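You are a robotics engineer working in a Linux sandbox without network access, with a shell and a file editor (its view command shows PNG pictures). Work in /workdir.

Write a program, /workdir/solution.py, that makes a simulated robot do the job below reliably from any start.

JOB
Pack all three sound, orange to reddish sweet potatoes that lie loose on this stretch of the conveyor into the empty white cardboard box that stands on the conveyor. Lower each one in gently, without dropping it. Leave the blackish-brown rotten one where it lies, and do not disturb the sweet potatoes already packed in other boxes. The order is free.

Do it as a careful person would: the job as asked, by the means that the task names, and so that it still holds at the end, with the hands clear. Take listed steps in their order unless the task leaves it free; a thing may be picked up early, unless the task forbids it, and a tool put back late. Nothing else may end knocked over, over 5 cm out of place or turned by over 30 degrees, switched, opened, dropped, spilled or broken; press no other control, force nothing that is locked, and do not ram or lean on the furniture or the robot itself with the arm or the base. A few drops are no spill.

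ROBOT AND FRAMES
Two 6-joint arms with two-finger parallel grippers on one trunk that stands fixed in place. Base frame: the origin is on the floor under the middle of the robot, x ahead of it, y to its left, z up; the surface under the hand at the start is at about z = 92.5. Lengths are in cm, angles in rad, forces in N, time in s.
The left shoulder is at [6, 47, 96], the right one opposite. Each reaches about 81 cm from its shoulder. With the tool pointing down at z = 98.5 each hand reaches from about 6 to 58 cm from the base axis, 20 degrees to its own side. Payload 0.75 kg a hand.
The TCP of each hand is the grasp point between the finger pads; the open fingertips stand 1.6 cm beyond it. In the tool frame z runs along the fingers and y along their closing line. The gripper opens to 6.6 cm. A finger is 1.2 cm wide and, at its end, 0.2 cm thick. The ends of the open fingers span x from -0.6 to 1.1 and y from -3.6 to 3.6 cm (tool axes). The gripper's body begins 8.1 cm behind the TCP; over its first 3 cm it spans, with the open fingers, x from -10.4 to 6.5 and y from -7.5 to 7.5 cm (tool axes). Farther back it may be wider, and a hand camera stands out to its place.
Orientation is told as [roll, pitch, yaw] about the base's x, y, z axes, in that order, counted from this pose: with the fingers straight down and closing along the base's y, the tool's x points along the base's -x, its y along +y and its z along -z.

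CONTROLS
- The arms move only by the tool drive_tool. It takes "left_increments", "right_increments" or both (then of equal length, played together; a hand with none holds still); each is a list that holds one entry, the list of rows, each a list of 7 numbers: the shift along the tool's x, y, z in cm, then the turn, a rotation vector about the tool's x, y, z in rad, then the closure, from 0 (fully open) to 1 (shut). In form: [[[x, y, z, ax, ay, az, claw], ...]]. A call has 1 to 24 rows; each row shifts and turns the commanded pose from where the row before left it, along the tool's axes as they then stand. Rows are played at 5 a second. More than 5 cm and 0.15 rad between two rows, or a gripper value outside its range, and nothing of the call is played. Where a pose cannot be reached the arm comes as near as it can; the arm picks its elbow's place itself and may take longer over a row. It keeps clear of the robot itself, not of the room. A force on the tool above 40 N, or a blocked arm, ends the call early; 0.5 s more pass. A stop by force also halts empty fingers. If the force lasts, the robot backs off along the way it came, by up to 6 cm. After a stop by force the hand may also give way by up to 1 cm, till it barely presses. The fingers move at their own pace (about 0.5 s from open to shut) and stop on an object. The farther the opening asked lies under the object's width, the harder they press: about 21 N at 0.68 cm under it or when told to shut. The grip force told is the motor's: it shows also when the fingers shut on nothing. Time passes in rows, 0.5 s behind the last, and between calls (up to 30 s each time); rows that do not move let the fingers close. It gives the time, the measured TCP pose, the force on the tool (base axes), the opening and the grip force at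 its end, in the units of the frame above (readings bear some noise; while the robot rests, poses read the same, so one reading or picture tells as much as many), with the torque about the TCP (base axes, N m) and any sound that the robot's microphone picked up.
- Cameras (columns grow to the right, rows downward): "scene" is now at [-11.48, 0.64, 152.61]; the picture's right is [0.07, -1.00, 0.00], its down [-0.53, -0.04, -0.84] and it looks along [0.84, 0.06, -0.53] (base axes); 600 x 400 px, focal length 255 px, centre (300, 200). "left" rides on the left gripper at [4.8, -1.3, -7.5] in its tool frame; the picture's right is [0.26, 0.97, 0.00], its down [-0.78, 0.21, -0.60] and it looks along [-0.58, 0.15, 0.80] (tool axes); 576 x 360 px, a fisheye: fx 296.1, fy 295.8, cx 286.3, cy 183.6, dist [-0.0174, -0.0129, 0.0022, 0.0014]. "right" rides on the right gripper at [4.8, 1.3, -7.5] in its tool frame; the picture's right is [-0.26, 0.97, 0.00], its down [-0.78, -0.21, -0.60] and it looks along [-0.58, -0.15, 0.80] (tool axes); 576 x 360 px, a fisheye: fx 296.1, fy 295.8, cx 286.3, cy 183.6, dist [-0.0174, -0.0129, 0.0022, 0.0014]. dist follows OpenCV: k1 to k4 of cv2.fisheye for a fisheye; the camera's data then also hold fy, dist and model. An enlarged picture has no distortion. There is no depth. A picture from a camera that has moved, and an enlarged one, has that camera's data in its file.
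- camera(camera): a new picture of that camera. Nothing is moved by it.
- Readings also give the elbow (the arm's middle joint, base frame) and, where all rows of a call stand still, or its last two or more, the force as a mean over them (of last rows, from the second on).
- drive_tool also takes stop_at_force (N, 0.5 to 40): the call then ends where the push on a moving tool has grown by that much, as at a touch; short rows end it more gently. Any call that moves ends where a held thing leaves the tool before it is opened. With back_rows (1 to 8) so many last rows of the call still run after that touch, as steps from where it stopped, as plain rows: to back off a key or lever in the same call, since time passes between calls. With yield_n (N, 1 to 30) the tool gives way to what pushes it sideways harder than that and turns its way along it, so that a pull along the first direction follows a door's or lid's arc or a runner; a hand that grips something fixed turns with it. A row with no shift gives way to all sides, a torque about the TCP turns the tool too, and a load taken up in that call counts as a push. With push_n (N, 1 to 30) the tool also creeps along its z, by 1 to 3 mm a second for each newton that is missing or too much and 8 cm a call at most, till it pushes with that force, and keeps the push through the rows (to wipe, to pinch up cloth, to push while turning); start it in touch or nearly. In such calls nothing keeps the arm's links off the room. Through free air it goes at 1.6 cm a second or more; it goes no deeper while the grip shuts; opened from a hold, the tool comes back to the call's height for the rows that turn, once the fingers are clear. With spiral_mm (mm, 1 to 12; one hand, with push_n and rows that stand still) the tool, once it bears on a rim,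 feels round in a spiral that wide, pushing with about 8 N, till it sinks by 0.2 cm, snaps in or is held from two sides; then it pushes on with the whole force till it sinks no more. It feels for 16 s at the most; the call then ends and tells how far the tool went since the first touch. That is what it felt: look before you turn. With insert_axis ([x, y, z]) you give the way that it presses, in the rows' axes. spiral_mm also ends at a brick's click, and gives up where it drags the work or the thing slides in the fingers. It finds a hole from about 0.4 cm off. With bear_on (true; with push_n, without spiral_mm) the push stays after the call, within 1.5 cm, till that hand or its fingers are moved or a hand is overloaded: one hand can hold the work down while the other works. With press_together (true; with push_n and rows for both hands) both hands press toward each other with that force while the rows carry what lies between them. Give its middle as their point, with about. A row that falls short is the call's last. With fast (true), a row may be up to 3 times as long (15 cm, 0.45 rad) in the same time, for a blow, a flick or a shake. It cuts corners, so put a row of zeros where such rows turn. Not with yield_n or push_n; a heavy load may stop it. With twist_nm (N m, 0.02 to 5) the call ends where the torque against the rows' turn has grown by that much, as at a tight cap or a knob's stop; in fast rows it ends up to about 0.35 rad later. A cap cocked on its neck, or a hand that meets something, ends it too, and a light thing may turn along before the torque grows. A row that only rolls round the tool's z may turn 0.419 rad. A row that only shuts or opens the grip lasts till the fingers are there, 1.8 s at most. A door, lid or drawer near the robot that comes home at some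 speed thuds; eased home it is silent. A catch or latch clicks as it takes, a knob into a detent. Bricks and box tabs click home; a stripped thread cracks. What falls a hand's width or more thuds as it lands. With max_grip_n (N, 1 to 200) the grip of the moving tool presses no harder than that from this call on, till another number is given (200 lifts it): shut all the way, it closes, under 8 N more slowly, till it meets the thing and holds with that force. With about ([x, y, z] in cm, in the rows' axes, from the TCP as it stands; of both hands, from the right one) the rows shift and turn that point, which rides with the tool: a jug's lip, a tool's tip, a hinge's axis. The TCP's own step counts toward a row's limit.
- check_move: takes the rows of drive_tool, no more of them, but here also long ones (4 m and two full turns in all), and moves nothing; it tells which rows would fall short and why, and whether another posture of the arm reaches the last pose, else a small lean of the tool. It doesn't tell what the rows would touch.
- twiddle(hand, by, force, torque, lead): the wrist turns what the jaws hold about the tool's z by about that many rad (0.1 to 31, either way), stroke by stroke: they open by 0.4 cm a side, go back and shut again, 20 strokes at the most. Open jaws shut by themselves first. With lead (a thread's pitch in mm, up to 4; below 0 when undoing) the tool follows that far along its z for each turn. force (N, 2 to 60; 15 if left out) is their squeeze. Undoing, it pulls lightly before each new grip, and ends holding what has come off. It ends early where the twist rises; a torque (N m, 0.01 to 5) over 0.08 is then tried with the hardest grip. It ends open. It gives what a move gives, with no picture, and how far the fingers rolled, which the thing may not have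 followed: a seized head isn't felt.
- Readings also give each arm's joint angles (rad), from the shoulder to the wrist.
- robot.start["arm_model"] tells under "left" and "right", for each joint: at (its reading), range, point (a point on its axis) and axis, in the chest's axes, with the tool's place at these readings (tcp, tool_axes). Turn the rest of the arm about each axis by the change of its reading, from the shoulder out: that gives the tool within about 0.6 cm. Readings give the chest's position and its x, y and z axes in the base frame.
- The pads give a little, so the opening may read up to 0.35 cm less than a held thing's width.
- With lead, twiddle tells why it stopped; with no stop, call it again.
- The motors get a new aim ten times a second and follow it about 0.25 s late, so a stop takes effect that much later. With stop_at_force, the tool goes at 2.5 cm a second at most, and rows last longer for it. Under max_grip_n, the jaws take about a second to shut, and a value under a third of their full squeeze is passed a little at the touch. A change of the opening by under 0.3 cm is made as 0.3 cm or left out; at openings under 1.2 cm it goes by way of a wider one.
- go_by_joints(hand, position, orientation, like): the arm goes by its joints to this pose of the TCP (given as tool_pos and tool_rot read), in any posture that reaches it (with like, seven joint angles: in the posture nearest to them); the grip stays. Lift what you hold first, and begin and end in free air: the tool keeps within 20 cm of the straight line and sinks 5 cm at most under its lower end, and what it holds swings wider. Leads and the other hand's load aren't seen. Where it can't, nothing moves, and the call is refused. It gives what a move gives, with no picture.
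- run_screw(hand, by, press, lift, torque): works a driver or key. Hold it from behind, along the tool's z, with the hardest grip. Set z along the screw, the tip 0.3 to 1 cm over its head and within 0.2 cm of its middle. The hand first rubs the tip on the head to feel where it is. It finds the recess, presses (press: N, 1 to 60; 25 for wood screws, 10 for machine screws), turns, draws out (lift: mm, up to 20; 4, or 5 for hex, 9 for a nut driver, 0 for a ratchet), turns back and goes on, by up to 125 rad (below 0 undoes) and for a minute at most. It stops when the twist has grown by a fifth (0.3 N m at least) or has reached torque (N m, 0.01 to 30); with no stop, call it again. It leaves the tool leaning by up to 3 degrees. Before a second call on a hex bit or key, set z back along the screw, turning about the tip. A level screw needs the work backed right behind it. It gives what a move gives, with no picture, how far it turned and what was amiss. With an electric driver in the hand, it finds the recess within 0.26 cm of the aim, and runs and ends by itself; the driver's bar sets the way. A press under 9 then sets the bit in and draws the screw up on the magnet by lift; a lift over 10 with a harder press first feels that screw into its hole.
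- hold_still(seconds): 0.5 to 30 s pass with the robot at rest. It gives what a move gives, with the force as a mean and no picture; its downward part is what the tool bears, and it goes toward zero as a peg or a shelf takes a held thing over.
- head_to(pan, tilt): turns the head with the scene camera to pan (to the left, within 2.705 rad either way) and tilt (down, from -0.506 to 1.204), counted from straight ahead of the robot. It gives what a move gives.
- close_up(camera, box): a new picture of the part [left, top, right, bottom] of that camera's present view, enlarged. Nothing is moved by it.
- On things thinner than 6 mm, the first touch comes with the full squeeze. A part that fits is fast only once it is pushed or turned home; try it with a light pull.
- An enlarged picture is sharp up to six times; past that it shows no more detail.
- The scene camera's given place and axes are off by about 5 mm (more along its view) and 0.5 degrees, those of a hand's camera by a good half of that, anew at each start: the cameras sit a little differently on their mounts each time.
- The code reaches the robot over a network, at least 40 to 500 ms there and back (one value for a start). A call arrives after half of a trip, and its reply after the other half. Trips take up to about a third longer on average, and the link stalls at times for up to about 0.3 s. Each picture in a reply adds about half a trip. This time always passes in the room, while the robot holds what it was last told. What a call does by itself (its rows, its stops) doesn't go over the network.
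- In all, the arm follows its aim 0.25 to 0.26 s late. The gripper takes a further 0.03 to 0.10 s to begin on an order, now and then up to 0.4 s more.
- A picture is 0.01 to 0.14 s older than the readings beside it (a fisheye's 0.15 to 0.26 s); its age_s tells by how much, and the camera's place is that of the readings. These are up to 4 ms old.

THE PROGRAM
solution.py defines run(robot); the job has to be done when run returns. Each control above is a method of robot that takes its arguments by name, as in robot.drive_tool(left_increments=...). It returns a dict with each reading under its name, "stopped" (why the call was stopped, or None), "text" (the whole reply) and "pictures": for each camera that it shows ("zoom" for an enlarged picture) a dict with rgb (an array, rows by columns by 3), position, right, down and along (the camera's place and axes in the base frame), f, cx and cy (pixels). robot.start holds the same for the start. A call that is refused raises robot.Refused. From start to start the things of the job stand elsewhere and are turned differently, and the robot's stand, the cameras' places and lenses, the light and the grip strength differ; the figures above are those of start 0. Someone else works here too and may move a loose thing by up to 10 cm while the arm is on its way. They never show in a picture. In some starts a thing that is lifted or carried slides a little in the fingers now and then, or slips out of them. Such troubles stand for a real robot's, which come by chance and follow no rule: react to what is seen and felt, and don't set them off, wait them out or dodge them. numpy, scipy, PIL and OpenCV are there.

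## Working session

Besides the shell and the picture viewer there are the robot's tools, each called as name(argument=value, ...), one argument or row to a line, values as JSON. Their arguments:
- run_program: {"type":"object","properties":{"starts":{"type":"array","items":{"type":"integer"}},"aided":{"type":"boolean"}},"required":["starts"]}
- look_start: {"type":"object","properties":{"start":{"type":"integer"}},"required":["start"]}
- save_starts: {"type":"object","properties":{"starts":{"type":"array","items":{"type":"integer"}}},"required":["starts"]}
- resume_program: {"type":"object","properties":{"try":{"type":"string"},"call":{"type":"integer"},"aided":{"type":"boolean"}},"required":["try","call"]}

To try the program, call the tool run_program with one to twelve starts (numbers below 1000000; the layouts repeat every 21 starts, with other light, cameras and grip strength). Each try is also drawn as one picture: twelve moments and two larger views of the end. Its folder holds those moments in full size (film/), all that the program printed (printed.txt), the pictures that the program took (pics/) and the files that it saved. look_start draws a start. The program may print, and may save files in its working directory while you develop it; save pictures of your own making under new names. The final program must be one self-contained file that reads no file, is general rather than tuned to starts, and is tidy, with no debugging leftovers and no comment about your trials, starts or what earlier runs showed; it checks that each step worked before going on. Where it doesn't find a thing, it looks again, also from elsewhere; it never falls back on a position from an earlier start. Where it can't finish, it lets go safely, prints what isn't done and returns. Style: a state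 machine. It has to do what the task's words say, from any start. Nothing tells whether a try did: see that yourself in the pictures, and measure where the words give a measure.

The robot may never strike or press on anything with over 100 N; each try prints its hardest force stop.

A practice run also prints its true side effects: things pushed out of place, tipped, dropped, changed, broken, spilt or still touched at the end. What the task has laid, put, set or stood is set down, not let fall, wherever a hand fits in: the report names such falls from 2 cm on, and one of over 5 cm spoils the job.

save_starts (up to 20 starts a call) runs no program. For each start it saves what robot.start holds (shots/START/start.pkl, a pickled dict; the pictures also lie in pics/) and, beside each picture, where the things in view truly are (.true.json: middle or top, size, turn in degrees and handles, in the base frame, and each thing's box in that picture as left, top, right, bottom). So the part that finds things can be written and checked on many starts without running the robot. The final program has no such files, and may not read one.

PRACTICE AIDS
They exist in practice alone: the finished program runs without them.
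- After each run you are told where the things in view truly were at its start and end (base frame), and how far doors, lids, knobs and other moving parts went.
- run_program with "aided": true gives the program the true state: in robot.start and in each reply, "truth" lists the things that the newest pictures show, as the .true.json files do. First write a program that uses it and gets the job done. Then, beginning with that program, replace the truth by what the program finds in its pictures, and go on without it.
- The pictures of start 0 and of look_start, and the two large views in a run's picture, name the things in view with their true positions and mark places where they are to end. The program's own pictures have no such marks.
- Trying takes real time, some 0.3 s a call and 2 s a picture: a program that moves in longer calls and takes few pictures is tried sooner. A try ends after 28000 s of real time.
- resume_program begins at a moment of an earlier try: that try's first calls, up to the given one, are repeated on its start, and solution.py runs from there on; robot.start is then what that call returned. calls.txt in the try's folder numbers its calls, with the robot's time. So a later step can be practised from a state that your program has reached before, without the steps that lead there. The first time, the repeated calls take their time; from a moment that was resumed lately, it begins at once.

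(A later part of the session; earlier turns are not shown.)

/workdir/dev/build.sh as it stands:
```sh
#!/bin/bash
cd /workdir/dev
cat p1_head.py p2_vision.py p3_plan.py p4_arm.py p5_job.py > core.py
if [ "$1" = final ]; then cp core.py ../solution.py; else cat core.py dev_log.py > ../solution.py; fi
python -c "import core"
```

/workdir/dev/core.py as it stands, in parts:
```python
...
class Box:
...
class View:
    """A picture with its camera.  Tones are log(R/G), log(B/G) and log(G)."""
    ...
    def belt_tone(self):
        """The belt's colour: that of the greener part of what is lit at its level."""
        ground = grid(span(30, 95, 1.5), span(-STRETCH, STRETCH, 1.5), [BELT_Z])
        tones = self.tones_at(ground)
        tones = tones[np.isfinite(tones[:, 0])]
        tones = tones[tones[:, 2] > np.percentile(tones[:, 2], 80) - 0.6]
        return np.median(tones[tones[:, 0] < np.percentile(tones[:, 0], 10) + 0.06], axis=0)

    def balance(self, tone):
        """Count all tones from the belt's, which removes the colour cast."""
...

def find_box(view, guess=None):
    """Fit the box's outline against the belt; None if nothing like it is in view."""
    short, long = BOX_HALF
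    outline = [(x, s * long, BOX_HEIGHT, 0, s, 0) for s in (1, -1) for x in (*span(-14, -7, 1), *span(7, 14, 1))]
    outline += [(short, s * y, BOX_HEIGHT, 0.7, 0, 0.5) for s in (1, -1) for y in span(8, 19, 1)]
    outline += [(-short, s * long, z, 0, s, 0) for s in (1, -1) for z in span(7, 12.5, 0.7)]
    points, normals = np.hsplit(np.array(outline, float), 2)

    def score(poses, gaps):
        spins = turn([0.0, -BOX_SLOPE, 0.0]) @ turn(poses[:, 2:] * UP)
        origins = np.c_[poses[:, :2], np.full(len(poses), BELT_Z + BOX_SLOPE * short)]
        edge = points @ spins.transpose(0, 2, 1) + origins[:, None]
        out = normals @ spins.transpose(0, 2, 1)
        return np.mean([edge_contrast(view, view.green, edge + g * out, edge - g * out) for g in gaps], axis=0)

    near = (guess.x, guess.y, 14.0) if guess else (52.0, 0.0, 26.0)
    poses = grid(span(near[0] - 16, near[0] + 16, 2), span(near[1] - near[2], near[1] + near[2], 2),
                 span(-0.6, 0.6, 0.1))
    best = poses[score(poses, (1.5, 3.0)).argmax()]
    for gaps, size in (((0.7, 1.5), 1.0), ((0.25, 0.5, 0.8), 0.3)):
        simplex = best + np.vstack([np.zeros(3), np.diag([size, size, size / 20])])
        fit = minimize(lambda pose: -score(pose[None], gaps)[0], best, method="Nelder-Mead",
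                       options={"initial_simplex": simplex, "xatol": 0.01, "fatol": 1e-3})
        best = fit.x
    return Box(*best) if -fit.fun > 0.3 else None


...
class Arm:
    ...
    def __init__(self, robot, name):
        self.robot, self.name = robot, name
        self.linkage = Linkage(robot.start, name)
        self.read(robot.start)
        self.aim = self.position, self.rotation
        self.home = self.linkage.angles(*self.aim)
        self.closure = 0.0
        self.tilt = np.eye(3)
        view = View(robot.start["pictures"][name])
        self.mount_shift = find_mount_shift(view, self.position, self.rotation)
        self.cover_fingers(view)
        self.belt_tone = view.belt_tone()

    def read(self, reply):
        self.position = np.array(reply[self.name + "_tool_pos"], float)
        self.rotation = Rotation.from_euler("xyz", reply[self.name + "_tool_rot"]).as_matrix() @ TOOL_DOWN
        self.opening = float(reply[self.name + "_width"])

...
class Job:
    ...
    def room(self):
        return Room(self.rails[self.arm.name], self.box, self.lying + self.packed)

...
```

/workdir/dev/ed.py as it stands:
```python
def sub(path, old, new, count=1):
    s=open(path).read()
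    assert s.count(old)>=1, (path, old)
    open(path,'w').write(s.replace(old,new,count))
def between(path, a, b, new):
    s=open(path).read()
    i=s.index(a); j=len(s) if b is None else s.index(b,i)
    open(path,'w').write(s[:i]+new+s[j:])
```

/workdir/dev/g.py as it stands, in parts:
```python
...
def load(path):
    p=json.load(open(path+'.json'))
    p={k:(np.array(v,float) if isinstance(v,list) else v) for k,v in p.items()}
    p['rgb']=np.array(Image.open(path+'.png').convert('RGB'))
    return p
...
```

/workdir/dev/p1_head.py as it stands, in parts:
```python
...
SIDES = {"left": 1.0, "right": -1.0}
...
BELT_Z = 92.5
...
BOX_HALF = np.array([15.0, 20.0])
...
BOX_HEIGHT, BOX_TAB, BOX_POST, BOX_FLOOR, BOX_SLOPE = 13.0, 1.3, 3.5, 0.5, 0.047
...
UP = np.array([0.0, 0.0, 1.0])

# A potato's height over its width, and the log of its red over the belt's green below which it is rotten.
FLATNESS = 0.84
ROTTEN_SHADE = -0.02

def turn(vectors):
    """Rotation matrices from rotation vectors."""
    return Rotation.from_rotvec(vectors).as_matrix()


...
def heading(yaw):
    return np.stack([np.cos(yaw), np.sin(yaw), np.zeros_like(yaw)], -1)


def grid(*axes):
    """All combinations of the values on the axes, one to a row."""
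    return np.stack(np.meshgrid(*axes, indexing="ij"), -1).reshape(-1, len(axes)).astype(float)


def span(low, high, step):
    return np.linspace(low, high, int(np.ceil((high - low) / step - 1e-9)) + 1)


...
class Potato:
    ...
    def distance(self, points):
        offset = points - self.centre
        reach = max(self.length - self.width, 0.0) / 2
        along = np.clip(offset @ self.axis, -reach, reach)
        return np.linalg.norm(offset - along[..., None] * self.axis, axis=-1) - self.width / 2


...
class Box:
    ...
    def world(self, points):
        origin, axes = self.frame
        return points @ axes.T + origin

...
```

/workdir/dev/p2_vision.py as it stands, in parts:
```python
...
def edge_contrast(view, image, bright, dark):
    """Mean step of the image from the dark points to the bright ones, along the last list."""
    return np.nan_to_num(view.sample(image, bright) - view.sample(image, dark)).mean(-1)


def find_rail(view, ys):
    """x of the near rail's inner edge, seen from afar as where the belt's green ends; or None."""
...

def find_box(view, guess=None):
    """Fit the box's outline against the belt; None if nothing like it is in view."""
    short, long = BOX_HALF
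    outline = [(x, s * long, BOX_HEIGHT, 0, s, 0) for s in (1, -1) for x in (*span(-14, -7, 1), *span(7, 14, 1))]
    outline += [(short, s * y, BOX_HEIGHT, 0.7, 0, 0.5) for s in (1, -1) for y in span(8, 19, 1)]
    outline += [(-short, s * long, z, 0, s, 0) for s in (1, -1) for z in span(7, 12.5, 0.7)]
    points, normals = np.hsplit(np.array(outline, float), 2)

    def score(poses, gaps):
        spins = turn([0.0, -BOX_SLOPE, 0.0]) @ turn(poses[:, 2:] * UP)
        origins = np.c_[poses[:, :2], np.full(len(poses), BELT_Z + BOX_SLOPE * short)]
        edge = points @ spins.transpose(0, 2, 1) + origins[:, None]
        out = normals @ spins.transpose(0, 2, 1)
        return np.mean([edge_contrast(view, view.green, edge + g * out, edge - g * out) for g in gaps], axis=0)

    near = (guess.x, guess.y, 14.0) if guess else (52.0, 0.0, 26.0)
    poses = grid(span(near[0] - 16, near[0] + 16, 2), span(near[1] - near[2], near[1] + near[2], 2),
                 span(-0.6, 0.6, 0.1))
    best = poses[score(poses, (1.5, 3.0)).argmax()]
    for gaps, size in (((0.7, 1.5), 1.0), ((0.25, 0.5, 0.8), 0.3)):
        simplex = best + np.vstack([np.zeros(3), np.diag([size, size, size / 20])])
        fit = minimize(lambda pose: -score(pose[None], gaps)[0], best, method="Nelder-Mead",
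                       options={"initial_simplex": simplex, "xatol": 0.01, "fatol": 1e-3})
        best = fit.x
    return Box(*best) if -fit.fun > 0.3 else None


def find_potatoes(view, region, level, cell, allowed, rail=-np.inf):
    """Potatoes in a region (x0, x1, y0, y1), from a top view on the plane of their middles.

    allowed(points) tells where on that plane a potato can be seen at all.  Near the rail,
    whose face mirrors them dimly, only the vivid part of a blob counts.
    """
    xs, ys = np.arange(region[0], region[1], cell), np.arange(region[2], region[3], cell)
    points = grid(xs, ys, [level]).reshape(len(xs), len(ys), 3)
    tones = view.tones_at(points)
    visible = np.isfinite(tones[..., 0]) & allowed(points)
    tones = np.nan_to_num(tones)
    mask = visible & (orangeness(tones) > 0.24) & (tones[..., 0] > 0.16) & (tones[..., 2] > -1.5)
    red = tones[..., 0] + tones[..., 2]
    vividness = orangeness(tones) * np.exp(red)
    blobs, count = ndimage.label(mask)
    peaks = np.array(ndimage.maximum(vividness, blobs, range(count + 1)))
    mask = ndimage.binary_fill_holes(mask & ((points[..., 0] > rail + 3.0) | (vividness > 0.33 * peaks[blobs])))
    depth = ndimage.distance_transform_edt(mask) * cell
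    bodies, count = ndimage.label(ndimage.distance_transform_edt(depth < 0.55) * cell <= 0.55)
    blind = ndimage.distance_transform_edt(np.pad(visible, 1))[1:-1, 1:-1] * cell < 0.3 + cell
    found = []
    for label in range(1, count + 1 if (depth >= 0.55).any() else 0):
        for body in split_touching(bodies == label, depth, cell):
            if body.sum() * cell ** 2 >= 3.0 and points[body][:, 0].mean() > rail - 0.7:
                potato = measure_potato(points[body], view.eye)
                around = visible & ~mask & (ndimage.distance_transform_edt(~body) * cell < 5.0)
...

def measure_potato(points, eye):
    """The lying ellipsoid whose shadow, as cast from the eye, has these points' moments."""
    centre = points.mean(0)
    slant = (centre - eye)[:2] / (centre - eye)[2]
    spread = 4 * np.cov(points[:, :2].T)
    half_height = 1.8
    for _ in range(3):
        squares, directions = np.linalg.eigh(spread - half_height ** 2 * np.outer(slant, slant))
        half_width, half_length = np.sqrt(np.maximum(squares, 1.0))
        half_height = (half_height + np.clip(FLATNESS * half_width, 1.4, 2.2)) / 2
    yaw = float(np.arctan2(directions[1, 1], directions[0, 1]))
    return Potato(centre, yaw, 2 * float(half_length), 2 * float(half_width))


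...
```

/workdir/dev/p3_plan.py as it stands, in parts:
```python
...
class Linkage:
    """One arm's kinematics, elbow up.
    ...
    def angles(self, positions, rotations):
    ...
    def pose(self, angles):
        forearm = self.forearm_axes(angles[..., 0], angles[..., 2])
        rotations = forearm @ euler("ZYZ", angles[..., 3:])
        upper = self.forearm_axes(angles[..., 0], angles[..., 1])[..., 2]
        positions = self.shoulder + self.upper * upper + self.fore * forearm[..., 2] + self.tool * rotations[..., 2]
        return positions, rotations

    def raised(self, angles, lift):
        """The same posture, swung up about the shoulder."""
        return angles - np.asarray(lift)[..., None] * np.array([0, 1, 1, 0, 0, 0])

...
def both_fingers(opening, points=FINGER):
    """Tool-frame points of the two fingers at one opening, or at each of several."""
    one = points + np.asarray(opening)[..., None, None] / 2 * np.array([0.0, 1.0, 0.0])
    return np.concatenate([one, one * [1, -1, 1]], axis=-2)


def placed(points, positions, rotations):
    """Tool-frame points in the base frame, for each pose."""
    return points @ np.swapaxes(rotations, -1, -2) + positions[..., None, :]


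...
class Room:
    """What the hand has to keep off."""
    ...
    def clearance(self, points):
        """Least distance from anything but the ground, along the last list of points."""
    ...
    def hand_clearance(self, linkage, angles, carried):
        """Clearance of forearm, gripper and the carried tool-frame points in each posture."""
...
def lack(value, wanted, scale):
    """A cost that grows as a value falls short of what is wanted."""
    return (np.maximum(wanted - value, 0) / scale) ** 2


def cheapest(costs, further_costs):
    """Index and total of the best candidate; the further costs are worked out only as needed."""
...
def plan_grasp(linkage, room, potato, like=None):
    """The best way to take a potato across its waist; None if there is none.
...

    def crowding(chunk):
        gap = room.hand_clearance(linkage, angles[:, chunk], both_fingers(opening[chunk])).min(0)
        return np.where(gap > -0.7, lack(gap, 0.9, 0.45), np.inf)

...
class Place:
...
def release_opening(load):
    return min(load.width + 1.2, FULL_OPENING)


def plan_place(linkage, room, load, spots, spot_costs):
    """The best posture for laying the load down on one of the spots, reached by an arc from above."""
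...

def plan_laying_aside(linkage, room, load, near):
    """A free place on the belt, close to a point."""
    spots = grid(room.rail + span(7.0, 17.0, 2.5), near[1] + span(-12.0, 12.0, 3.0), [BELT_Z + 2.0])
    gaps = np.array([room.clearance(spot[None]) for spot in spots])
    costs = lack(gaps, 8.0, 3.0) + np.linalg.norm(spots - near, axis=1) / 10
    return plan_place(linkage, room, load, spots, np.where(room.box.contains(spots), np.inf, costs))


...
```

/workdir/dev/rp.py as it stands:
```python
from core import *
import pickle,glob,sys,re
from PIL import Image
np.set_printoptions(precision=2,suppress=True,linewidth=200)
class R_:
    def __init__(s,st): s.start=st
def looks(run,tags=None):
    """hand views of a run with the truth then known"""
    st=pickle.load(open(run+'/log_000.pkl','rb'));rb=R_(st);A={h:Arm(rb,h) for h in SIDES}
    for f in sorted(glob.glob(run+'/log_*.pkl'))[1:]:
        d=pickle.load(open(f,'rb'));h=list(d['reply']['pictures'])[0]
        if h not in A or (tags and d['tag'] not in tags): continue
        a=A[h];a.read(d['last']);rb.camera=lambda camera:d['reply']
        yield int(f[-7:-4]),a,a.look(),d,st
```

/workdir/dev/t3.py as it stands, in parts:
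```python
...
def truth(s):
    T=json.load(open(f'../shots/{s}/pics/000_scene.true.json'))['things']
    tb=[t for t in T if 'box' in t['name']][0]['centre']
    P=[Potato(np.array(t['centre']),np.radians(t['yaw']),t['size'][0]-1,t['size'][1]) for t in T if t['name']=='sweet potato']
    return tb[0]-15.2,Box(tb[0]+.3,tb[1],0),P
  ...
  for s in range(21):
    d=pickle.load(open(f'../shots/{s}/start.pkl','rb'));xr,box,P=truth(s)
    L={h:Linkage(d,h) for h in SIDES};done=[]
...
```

View /workdir/pics/a.png

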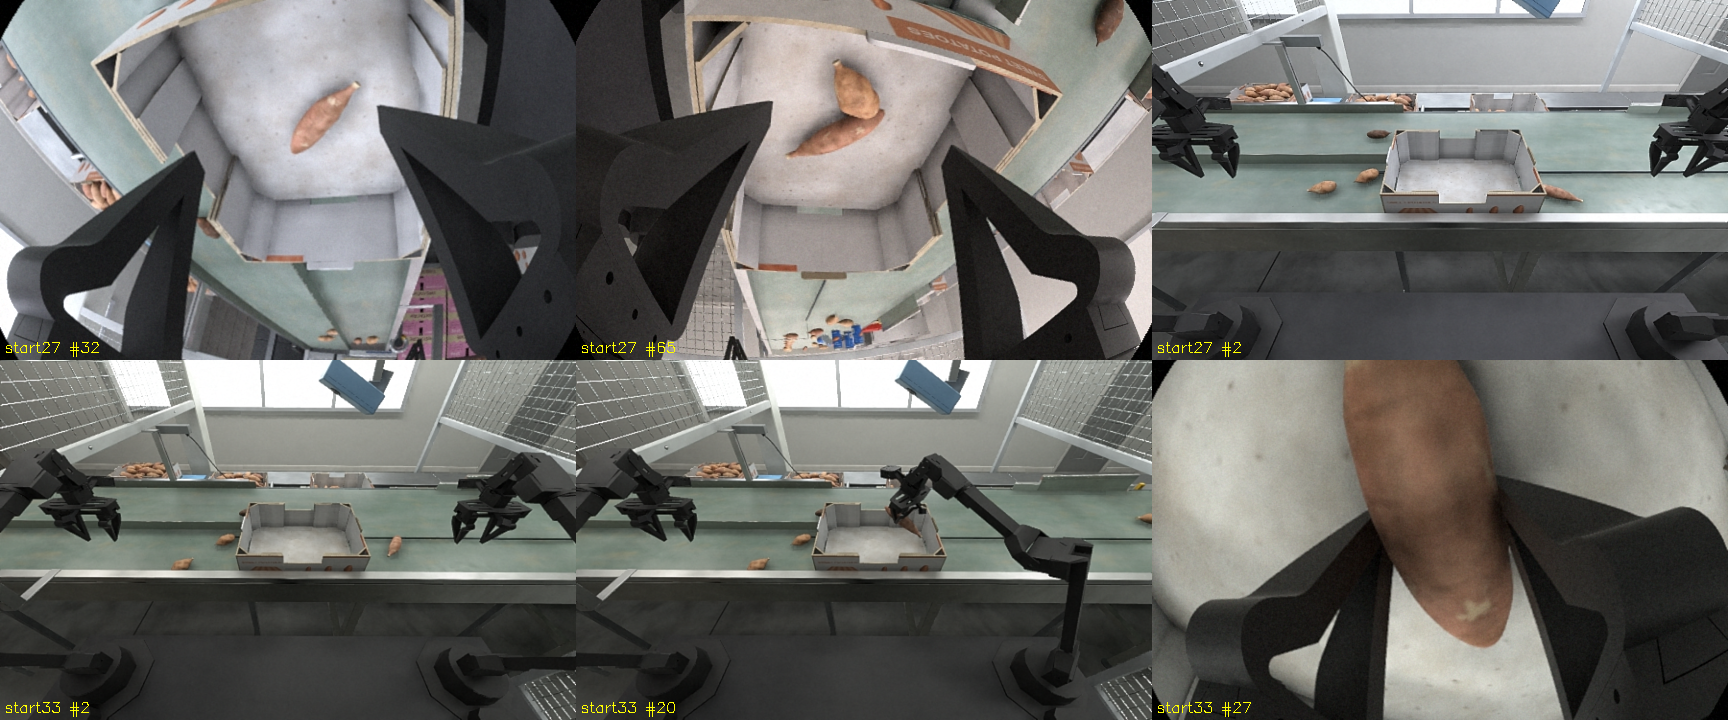

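```bash
cd /workdir/runs; sed -n 8,32p 009_start33/trace.txt | cut -c1-130 | grep -vE 'camera (scene|right)$'; cd ../dev; cat > t10.py <<'EOF'
from rp import *
import core
src=open('core.py').read()
src=src.replace("    return Box(*best) if -fit.fun > 0.3 else None","    return Box(*best), -fit.fun, (score(np.array([[guess.x,guess.y,guess.yaw]]),gaps)[0] if guess else 0)")
ns={};exec(src,ns)
for run in sorted(glob.glob('../runs/00[89]_*')):
    if '27' in run: continue
    first=None;o=[]
    for f in sorted(glob.glob(run+'/log_*.pkl'))[1:]:
        d=pickle.load(open(f,'rb'))
        if 'scene' not in d['reply']['pictures']: continue
        v=View(d['reply']['pictures']['scene']);v.balance(v.belt_tone())
        b,s,s0=ns['find_box'](v,first)
        if first is None:
            first=b;tb=[t for t in d['reply']['truth'] if 'box' in t['name']][0]['centre'];o.append(f'[{b.x-tb[0]:.1f} {b.y-tb[1]:.1f} {np.degrees(b.yaw):.1f} s{s:.2f}]')
        elif d['tag']!='survey': o.append(f'{d["tag"][0]}{np.hypot(b.x-first.x,b.y-first.y)+20*abs(b.yaw-first.yaw):.1f}/{s:.2f}/{s-s0:.2f}')
    print(run[8:],*o)
EOF
python t10.py
```

```text
CHOOSE
INSPECT
  #3 t6.8 r 8r p[46.63, -39.63, 110.35] e[-0.35 -0.12  0.05] q[ 10.3  23.7  54.2   0.  102.1  43.2] dq[-0.  -0.2  0.2 -0.1  0.8 -0
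  plan [ 51.92 -43.18  94.37] z[ 0.  0. -1.] y[0.56 0.83 0.  ] o6.6 d1.4 s0.0 c0.1
  sight State.APPROACH [ 51.71 -43.04  94.17] y146 13.8x3.9 s0.29 tilt [0.   0.   2.29] rail 33.6 True
APPROACH
  #6 t10.6 r 5r p[50.4, -42.11, 102.86] e[-0.06  0.09  0.49] q[ 6.2 28.8 62.1  0.  89.1 40.1] dq[ 0.2 -0.4 -0.4 -0.2  0.4  0.1] F[
  sight True [ 51.71 -43.04  94.17] y146 13.8x3.9 s0.29 tilt [-0.01  0.01  2.29] rail 33.6 True
  plan [ 51.91 -43.18  94.37] z[ 0.  0. -1.] y[0.56 0.83 0.  ] o6.6 d1.4 s0.0 c0.1
DESCEND
  #8 t13.3 r 3r p[50.8, -42.35, 100.79] e[0.02 0.12 0.41] q[ 5.7 29.8 64.3  0.2 86.2 42. ] dq[ 0.3 -0.2 -0.5 -0.3  0.4 -0.2] F[2.7
  #9 t14.8 r 3r p[51.18, -42.64, 98.67] e[0.05 0.14 0.52] q[ 5.2 30.9 67.   0.3 82.3 41.9] dq[ 0.3 -0.3 -0.6 -0.2  0.5 -0. ] F[3.2
  sight True [ 51.69 -43.06  94.17] y146 13.8x3.9 s0.29 tilt [-0.12  0.07  2.29] rail 33.6 True
  #11 t17.1 r 2r p[51.43, -42.84, 97.16] e[0.09 0.16 0.51] q[ 4.9 31.7 68.6  0.3 79.9 41.4] dq[ 0.3 -0.3 -0.6 -0.1  0.4  0.3] F[2.
  #12 t18.5 r 2r p[51.62, -43.03, 95.86] e[0.08 0.15 0.5 ] q[ 4.7 32.7 69.7  0.2 78.  40.9] dq[ 0.2 -0.4 -0.4 -0.1  0.3  0.5] F[3.
  #13 t19.9 r 2r p[51.81, -43.16, 94.97] e[0.1  0.12 0.5 ] q[ 4.6 33.4 70.3  0.2 76.7 40.5] dq[ 0.2 -0.1 -0.8 -0.1  0.8  0.2] F[2.
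  #14 t21.0 r 1r p[51.83, -43.19, 94.11] e[0.04 0.14 0.25] q[ 4.5 33.6 71.1  0.2 75.3 40.7] dq[ 0.2 -0.1 -0.3 -0.1  0.3 -0.1] F[4.
GRASP
  #15 t23.6 r 7r p[51.8, -43.33, 94.1] e[ 0.01 -0.    0.24] q[ 4.5 33.6 71.1  0.2 75.3 40.7] dq[ 0.1 -0.1 -0.2 -0.4  0.3  0.3] F[-
  #16 camera right |swe [50.4, -42.4, 94.2] y146.0 t1
LIFT
008_start0 [0.8 -0.1 1.1 s0.66] i0.1/0.65/0.00 i0.1/0.67/0.00 c0.1/0.58/0.00 i0.1/0.69/0.00 c0.3/0.53/0.01 i0.2/0.66/0.00 c0.1/0.65/0.00
008_start1 [0.6 0.3 0.4 s0.69] i0.0/0.69/0.00 c0.4/0.61/0.01 i0.0/0.68/0.00 c0.2/0.55/0.00 i0.0/0.69/0.00 c0.2/0.66/0.00
008_start14 [1.1 0.8 0.8 s0.69] i0.1/0.69/0.00 c0.2/0.55/0.00 i0.1/0.69/0.00 c0.2/0.57/0.01 i0.0/0.68/0.00 c0.2/0.55/0.01
008_start2 [0.8 -0.0 0.1 s0.58] i0.1/0.58/0.00 c5.9/0.40/-0.08 c2.8/0.42/-0.05 c0.2/0.50/0.00 c0.3/0.49/0.01 i0.1/0.58/0.00 c0.2/0.55/0.00 i0.1/0.62/0.00 i0.1/0.62/0.00 i0.1/0.62/0.00 c0.1/0.58/0.00
008_start5 [0.9 0.1 0.7 s0.76] i0.0/0.77/0.00 c0.0/0.70/0.00 i0.0/0.77/0.00 c0.1/0.65/0.00 i0.1/0.77/0.00 c0.2/0.63/0.01
008_start9 [0.6 -0.1 0.6 s0.55] i0.1/0.55/0.00 c0.4/0.46/0.01 i0.1/0.56/0.00 c0.2/0.54/0.00 i0.1/0.60/0.00 c0.0/0.60/0.00
009_start23 [1.1 0.1 0.5 s0.60] i0.0/0.60/0.00 c0.1/0.50/0.00 i0.1/0.63/0.00 c0.3/0.55/0.00 i0.0/0.64/0.00 c0.1/0.58/0.00
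009_start24 [1.7 -0.5 0.1 s0.60] i0.1/0.59/0.00 c0.2/0.56/0.00 i1.9/0.59/-0.01 c0.2/0.52/0.01 i1.9/0.59/-0.01 c0.3/0.61/0.00
009_start25 [-0.1 -0.5 0.2 s0.68] i0.1/0.68/0.00 c0.3/0.58/0.01 i0.0/0.70/0.00 c0.2/0.56/0.00 i0.0/0.68/0.00 c0.1/0.69/0.00
009_start28 [1.3 -0.7 -0.1 s0.55] i0.2/0.54/0.00 c0.2/0.50/0.00 i0.2/0.61/0.00 c0.1/0.53/0.01 i0.2/0.60/0.00 c0.3/0.57/0.01
009_start29 [0.7 -0.3 0.5 s0.67] i0.0/0.67/0.00 c0.3/0.53/0.01 i0.1/0.68/0.00 c0.1/0.59/0.00 i0.1/0.67/0.00 c0.2/0.64/0.01
009_start31 [1.6 -0.7 0.0 s0.62] i0.1/0.63/0.00 c0.2/0.54/0.01 i0.1/0.62/0.00 c0.2/0.57/0.01 i0.1/0.69/0.00 c0.3/0.64/0.01
009_start32 [0.9 -0.0 0.2 s0.66] i0.0/0.64/0.00 c0.1/0.54/0.00 i0.1/0.65/0.00 c0.2/0.60/0.01 i0.1/0.66/0.00 c0.1/0.67/0.00
009_start33 [0.3 0.7 0.0 s0.63] i0.0/0.62/0.00 c0.3/0.56/0.00 i0.5/0.63/0.03 c0.6/0.57/0.03 i0.5/0.63/0.02 c0.4/0.59/0.03
009_start34 [-0.9 -0.0 1.2 s0.50] i0.1/0.47/0.00 c0.2/0.41/0.00 i0.1/0.51/0.00 c1.1/0.45/0.04 i0.1/0.52/0.00 i0.0/0.52/0.00 c0.5/0.50/0.00
```

```bash
cd /workdir/dev; python - <<'EOF'
from ed import *
between('p2_vision.py','def find_box','def find_potatoes','''def box_outline():
    """Points on those of the box's edges that stand against the belt, and their outer sides."""
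    short, long = BOX_HALF
    outline = [(x, s * long, BOX_HEIGHT, 0, s, 0) for s in (1, -1) for x in (*span(-14, -7, 1), *span(7, 14, 1))]
    outline += [(short + 0.4, s * y, BOX_HEIGHT, 0.7, 0, 0.5) for s in (1, -1) for y in span(8, 19, 1)]
    outline += [(-short, s * long, z, 0, s, 0) for s in (1, -1) for z in span(7, 12.5, 0.7)]
    return np.hsplit(np.array(outline, float), 2)


def find_box(view, known=None):
    """Fit the box's outline against the belt; None if nothing like it is in view.

    A known box is given back as it is, unless another place fits clearly better.
    """
    points, normals = box_outline()

    def score(poses, gaps=(0.25, 0.5, 0.8)):
        spins = turn([0.0, -BOX_SLOPE, 0.0]) @ turn(poses[:, 2:] * UP)
        origins = np.c_[poses[:, :2], np.full(len(poses), BELT_Z + BOX_SLOPE * BOX_HALF[0])]
        edge = points @ spins.transpose(0, 2, 1) + origins[:, None]
        out = normals @ spins.transpose(0, 2, 1)
        return np.mean([edge_contrast(view, view.green, edge + g * out, edge - g * out) for g in gaps], axis=0)

    poses = grid(span(34.0, 70.0, 2.0), span(-26.0, 26.0, 2.0), span(-0.6, 0.6, 0.1))
    for step, gaps in ((1.0, (1.5, 3.0)), (0.4, (0.7, 1.5)), (0.15, (0.4, 0.8))):
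        best = poses[np.argsort(-score(poses, gaps))[:12]]
        poses = (best[:, None] + grid(*[range(-2, 3)] * 3) * [step, step, step / 25]).reshape(-1, 3)
    scores = score(poses)
    if known and scores.max() < max(score(np.array([[known.x, known.y, known.yaw]]))[0] + 0.1, 0.3):
        return known
    return Box(*poses[scores.argmax()]) if scores.max() > 0.3 else None


''')
between('p2_vision.py','    depth = ndimage.distance_transform_edt(mask)','def measure_potato','''    cores = ndimage.distance_transform_edt(mask) * cell >= 0.55
    if not cores.any():
        return []
    bodies, count = ndimage.label(ndimage.distance_transform_edt(~cores) * cell <= 0.55)
    blind = ndimage.distance_transform_edt(np.pad(visible, 1))[1:-1, 1:-1] * cell < 0.3 + cell
    found = []
    for label in range(1, count + 1):
        for body in split_touching(bodies == label, points, cell):
            if body.sum() * cell ** 2 >= 3.0 and points[body][:, 0].mean() > rail - 0.7:
                potato = measure_potato(points[body], view.eye)
                around = visible & ~mask & (ndimage.distance_transform_edt(~body) * cell < 5.0)
                ground = np.median(tones[around, 2]) if around.any() else 0.0
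                potato.shade = float(np.percentile(red[body], 60) - ground)
                potato.whole = (body & blind).sum() * cell ** 2 < 0.3
                found.append(potato)
    return found


def split_touching(body, points, cell):
    """Part a blob by straight cuts for as long as ellipses fit the parts more tightly than the whole."""
    def ellipse_area(part):
        return np.sqrt(max(np.linalg.det(np.cov(part[:, :2].T)), 0.0))

    inside, least_count = points[body], int(LEAST_AREA / cell ** 2)
    if len(inside) < 2.5 * least_count:
        return [body]
    best, least = None, 0.95 * ellipse_area(inside)
    for normal in heading(span(0.0, 3.0, 0.15)):
        order = inside[np.argsort(inside @ normal)]
        for cut in np.linspace(least_count, len(order) - least_count, 15).astype(int):
            area = ellipse_area(order[:cut]) + ellipse_area(order[cut:])
            if area < least:
                best, least = (points - order[cut]) @ normal < 0, area
    if best is None:
        return [body]
    return split_touching(body & best, points, cell) + split_touching(body & ~best, points, cell)


''')
sub('p1_head.py','''# A potato's height over its width, and the log of its red over the belt's green below which it is rotten.
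FLATNESS = 0.84
''','''# A potato: its height over its width, the least area that it covers,
# and the log of its red over the belt's green below which it is rotten.
FLATNESS = 0.84
LEAST_AREA = 17.0
''')
between('p3_plan.py','    def crowding(chunk):\n        arc','def plan_laying_aside','''    walls = replace(room, potatoes=[])

    def crowding(chunk):
        arc = linkage.raised(angles[chunk], np.array([0, 0.08, 0.17, 0.27, 0.4, 0.55, 0.7])[:, None] * lifts[chunk])
        gap = walls.hand_clearance(linkage, arc, carried).min(0)
        low = placed(carried, *linkage.pose(arc[:2]))
        touching = sum(lack(p.distance(low).min((0, -1)), 1.2, 1.0) for p in room.potatoes)
        return np.where(gap > 0.0, lack(gap, 2.2, 0.7) + touching, np.inf)

    best, cost = cheapest(costs, crowding)
    return None if best is None else Place(angles[best], float(lifts[best]), cost)


def plan_packing(linkage, room, load):
    """A place on the box's floor.  The arm's own side is filled first, to leave room for the other."""
    local = grid(span(-7.5, 7.5, 1.5), span(-13.5, 13.5, 1.5), [2.0])
    spots = room.box.world(local)
    costs = lack(local[:, 1] * np.sign(linkage.shoulder[1]), 9.0, 7.0)
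    for potato in room.potatoes:
        costs += lack(potato.distance(spots), load.width / 2, 1.0)
    costs[np.linalg.norm(spots - linkage.shoulder, axis=-1) > linkage.upper + linkage.fore + 12.0] = np.inf
    return plan_place(linkage, room, load, spots, costs)


''')
EOF
./build.sh; cat > t11.py <<'EOF'
from t3 import *
rng=np.random.default_rng(int(sys.argv[1]));d=pickle.load(open('../shots/0/start.pkl','rb'));L={h:Linkage(d,h) for h in SIDES}
for it in range(int(sys.argv[2])):
    bx,by=48.5+rng.choice([-5,0,5]),rng.choice([-5,0,5]);box=Box(bx,by+(rng.uniform(-8,8) if len(sys.argv)>3 else 0),0);xr=bx-15.5
    P=[]
    for side,l,w in ((-1,13.5,3.8),(1,7.6,4.4),(1,7.9,4.4)):
        while True:
            p=Potato(np.array([xr+rng.uniform(2,23),box.y+side*rng.uniform(24,44),92.5+.42*w]),rng.uniform(-3.14,3.14),l,w)
            pts=p.centre+np.linspace(-1,1,5)[:,None]*p.axis*(l-w)/2
            if Room(xr,box,P).clearance(pts)>w/2+.3 and (np.abs(pts[:,0]-xr-23.7)>w/2+.3).all(): break
        P.append(p)
    done=[];o=f'{bx-48.5:2.0f} {box.y:3.0f}'
    for i,p in enumerate(P):
        l=L['left' if p.centre[1]>box.y else 'right'];room=Room(xr,box,P[i+1:]+done)
        g=plan_grasp(l,room,p)
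        if g is None: o+=f' |NOGRASP {p.centre[:2]-[xr,box.y]} {np.degrees(p.yaw):.0f}';continue
        t0=time.time();pl=plan_packing(l,room,g.load);t1=time.time()
        if pl is None: o+=' |NOPLACE';continue
        pos,R=l.pose(pl.angles);ax=R@g.load.axis;car=np.vstack([both_fingers(release_opening(g.load)),g.load.points])
        gw=Room(xr,box,[]).hand_clearance(l,l.raised(pl.angles,span(0,1,.1)*pl.lift),car).min()
        gp=min([q.distance(placed(car,pos,R)).min() for q in done]+[9])
        done.append(Potato(pos+R@g.load.centre,np.arctan2(ax[1],ax[0]),p.length,p.width))
        o+=f' |g{g.cost:4.1f} c{pl.cost:4.1f} {box.local(pos)[:2].round(0)} l{np.degrees(np.arccos(min(1,-R[2,2]))):2.0f} t{abs(np.degrees(np.arcsin(ax[2]))):2.0f} w{gw:.1f} p{gp:.1f} {t1-t0:.1f}s'
    print(o,flush=True)
EOF
(python t11.py 1 14 > a.txt & python t11.py 2 14 m > b.txt; wait); cat a.txt b.txt; cat > t12.py <<'EOF'
from rp import *
import time
E=[]
src=[(pickle.load(open(f'../shots/{s}/start.pkl','rb'))['pictures']['scene'],__import__('json').load(open(f'../shots/{s}/pics/000_scene.true.json'))['things']) for s in range(21)]
for run in sorted(glob.glob('../runs/009_*')):
    d=pickle.load(open(run+'/log_002.pkl','rb'))['reply'];src.append((d['pictures']['scene'],d['truth']))
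t0=time.time()
for p,T in src:
    v=View(p);v.balance(v.belt_tone());b=find_box(v);tb=[t for t in T if 'box' in t['name']][0]['centre']
    r=[find_rail(v,b.y+s*span(24,56,1.)) for s in (1,-1)]
    E.append([b.x-tb[0]-.3,b.y-tb[1],np.degrees(b.yaw),b.x-np.mean(r)-15.5,np.mean(r)-tb[0]+15.2])
E=np.array(E);print(E.mean(0),E.std(0),np.abs(E).max(0),(time.time()-t0)/len(E))
EOF
python t12.py
```

```text
 0   0 |g 0.1 c 0.0 [-3. -9.] l 0 t 0 w2.2 p9.0 0.1s |g 0.0 c 0.0 [-3.  9.] l 0 t 0 w2.2 p9.0 0.1s |g 0.1 c 1.2 [5. 7.] l17 t17 w1.6 p1.0 0.4s
 0   5 |g 0.0 c 0.9 [-3. -7.] l11 t11 w2.3 p9.0 0.3s |g 3.7 c 0.0 [-3.  9.] l 0 t 8 w2.4 p8.0 0.1s |g 0.0 c 0.8 [4. 9.] l 6 t 1 w1.9 p0.7 0.4s
-5   5 |g 1.8 c 0.0 [-3. -9.] l 0 t 0 w2.2 p9.0 0.1s |g 0.7 c 0.1 [-4.  9.] l 6 t10 w2.4 p9.0 0.1s |g 0.0 c 0.3 [3. 6.] l 6 t 5 w2.2 p1.2 0.3s
 0  -5 |g 0.0 c 0.0 [-3. -9.] l 0 t 0 w2.2 p9.0 0.1s |g 0.1 c 0.2 [-3.  7.] l11 t11 w2.3 p8.1 0.2s |g 0.0 c 2.4 [5. 6.] l29 t29 w2.1 p0.7 0.5s
 5   0 |g 0.1 c 0.9 [-3. -7.] l11 t11 w2.1 p9.0 0.3s |g 0.4 c 0.4 [-3.  7.] l11 t19 w2.1 p6.8 0.2s |g 0.1 c 3.6 [6. 6.] l34 t34 w2.0 p0.9 0.6s
 5  -5 |g 0.3 c 0.2 [-3. -9.] l 0 t 8 w2.4 p9.0 0.1s |g 0.1 c 1.9 [0. 6.] l29 t29 w2.3 p6.8 0.3s |g 0.1 c11.5 [-0.  0.] l40 t35 w1.3 p-0.1 0.9s
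 5   5 |g 0.2 c 4.1 [-3. -6.] l23 t16 w1.6 p9.0 0.3s |g 0.0 c 0.0 [-3.  9.] l 0 t 0 w2.4 p8.2 0.1s |g 0.2 c 1.2 [6. 7.] l23 t22 w2.0 p1.6 0.4s
 0   0 |g 0.1 c 0.0 [-3. -9.] l 0 t 0 w2.2 p9.0 0.1s |g 0.1 c 0.0 [-3.  9.] l 0 t 0 w2.2 p9.0 0.1s |g 0.2 c 1.1 [5. 7.] l17 t17 w1.7 p1.0 0.4s
-5  -5 |g 3.9 c 0.0 [-3. -9.] l 6 t 2 w2.8 p9.0 0.1s |g 0.6 c 0.1 [-3.  9.] l 0 t16 w2.2 p9.0 0.1s |g 0.0 c 1.3 [5. 6.] l23 t23 w2.5 p1.0 0.4s
-5   0 |g 0.0 c 0.0 [ 0. -9.] l 0 t 0 w2.2 p9.0 0.1s |g 0.4 c 0.0 [0. 9.] l 0 t 0 w2.2 p9.0 0.1s |g 0.1 c 0.9 [-4.  3.] l 0 t 0 w2.1 p1.3 0.6s
 5   0 |g 4.1 c 0.2 [-3. -7.] l11 t 3 w2.1 p9.0 0.1s |g 1.3 c 0.2 [-3.  7.] l11 t 3 w2.1 p6.5 0.1s |g 0.2 c 2.7 [6. 5.] l34 t23 w2.3 p1.8 0.5s
 5  -5 |g 0.5 c 0.1 [-1. -7.] l 6 t 2 w2.5 p9.0 0.1s |g 0.0 c 1.9 [0. 6.] l29 t29 w2.3 p6.5 0.3s |g 0.0 c11.5 [-0.  0.] l40 t35 w1.3 p-0.1 0.9s
 5  -5 |g 0.1 c 0.0 [-3. -9.] l 0 t 0 w2.3 p9.0 0.1s |g 7.3 c 1.3 [-0.  6.] l29 t21 w2.0 p6.6 0.3s |g 0.1 c11.1 [-1. -0.] l40 t38 w2.0 p-1.0 0.9s
-5   5 |g 0.2 c 0.0 [-3. -9.] l 0 t 0 w2.1 p9.0 0.1s |g 0.5 c 0.1 [-4.  9.] l 6 t10 w2.3 p9.0 0.1s |g 0.1 c 0.3 [3. 6.] l 6 t 5 w2.2 p1.2 0.3s
 5  -8 |g 0.0 c 0.0 [-3. -9.] l 0 t 0 w2.4 p9.0 0.1s |g 0.8 c 6.7 [-1.  3.] l40 t38 w2.0 p4.0 0.6s |g 0.2 c 8.4 [0. 7.] l34 t33 w1.0 p-0.5 0.6s
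-5   0 |g 0.0 c 0.0 [ 0. -9.] l 0 t 0 w2.2 p9.0 0.1s |g 0.0 c 0.0 [0. 9.] l 0 t 0 w2.2 p9.0 0.1s |g 0.2 c 0.9 [-4.  3.] l 0 t 8 w2.1 p1.4 0.6s
 0  -2 |g 0.1 c 0.0 [-3. -9.] l 0 t 0 w2.2 p9.0 0.1s |g 0.1 c 0.1 [-3.  7.] l 6 t 6 w2.8 p8.0 0.1s |g 0.2 c 1.3 [5. 6.] l23 t23 w2.6 p0.9 0.4s
 5 -10 |g 3.1 c 0.0 [-3. -9.] l 0 t 0 w2.5 p9.0 0.1s |g 2.5 c 3.8 [-2.  5.] l40 t22 w1.4 p5.8 0.4s |g 0.0 c19.3 [-1.  7.] l34 t33 w0.6 p-1.7 0.6s
 0   9 |g 0.0 c 4.2 [-3. -6.] l23 t14 w1.5 p9.0 0.3s |g 3.8 c 0.0 [-3.  9.] l 0 t 0 w2.4 p8.6 0.1s |g 0.1 c 0.7 [4. 7.] l 6 t 1 w1.9 p0.8 0.5s
 5  -2 |g 0.3 c 0.4 [-3. -9.] l 6 t 6 w1.9 p9.0 0.3s |g 0.0 c 0.6 [-1.  7.] l17 t16 w2.1 p7.5 0.2s |g 0.1 c 5.9 [5. 3.] l40 t35 w1.9 p0.5 0.7s
 5  -6 |g 0.1 c 0.0 [-3. -9.] l 0 t 0 w2.4 p9.0 0.1s |g 7.8 c 2.0 [-2.  6.] l29 t21 w1.6 p6.6 0.4s |g 0.0 c11.1 [5. 6.] l40 t39 w0.8 p-0.1 0.8s
 0  10 |g 0.1 c 6.2 [-3. -5.] l29 t17 w1.5 p9.0 0.3s |g 0.5 c 0.0 [-3.  9.] l 0 t 8 w2.4 p6.9 0.1s |g 2.5 c 0.5 [4. 7.] l 6 t 1 w1.9 p1.1 0.4s
-5   8 |g 0.0 c 0.6 [-2. -7.] l11 t 7 w2.2 p9.0 0.3s |g 0.1 c 0.0 [-1.  9.] l 0 t 0 w2.2 p5.7 0.1s |g 1.5 c 1.1 [4. 3.] l 6 t12 w2.1 p1.6 0.8s
 0  -3 |g 0.1 c 0.0 [-3. -9.] l 0 t 0 w2.2 p9.0 0.1s |g 0.0 c 0.1 [-3.  7.] l 6 t 6 w2.8 p8.0 0.1s |g 0.1 c 2.1 [6. 6.] l29 t29 w2.3 p1.5 0.5s
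 5   3 |g 0.1 c 3.1 [-0. -7.] l23 t15 w2.2 p9.0 0.3s |g 0.0 c 0.1 [-3.  7.] l 6 t 6 w2.7 p5.0 0.1s |g 0.1 c 2.1 [6. 6.] l29 t28 w2.6 p1.3 0.5s
 5  -9 |g 0.3 c 0.0 [-3. -9.] l 0 t 0 w2.4 p9.0 0.1s |g 0.3 c 4.4 [-1.  6.] l34 t34 w1.4 p7.2 0.4s |g 0.3 c18.5 [3. 8.] l40 t38 w0.6 p-1.7 0.7s
 0 -12 |g 0.2 c 0.0 [-3. -9.] l 0 t 0 w2.3 p9.0 0.1s |g 0.1 c 3.0 [0. 6.] l34 t34 w2.2 p6.8 0.3s |g 0.2 c14.8 [-3.  1.] l40 t28 w0.9 p-1.5 0.7s
 0   2 |g 0.1 c 0.1 [-3. -7.] l 6 t 6 w2.8 p9.0 0.1s |g 0.9 c 0.2 [-4.  9.] l 6 t18 w2.4 p8.5 0.1s |g 0.1 c 0.6 [3. 7.] l17 t17 w2.2 p0.9 0.3s
[ 0.   -0.11  0.63 -0.2   0.21] [0.85 0.54 1.15 0.41 0.67] [1.75 1.15 5.96 1.7  1.4 ] 0.36201589338241086
```

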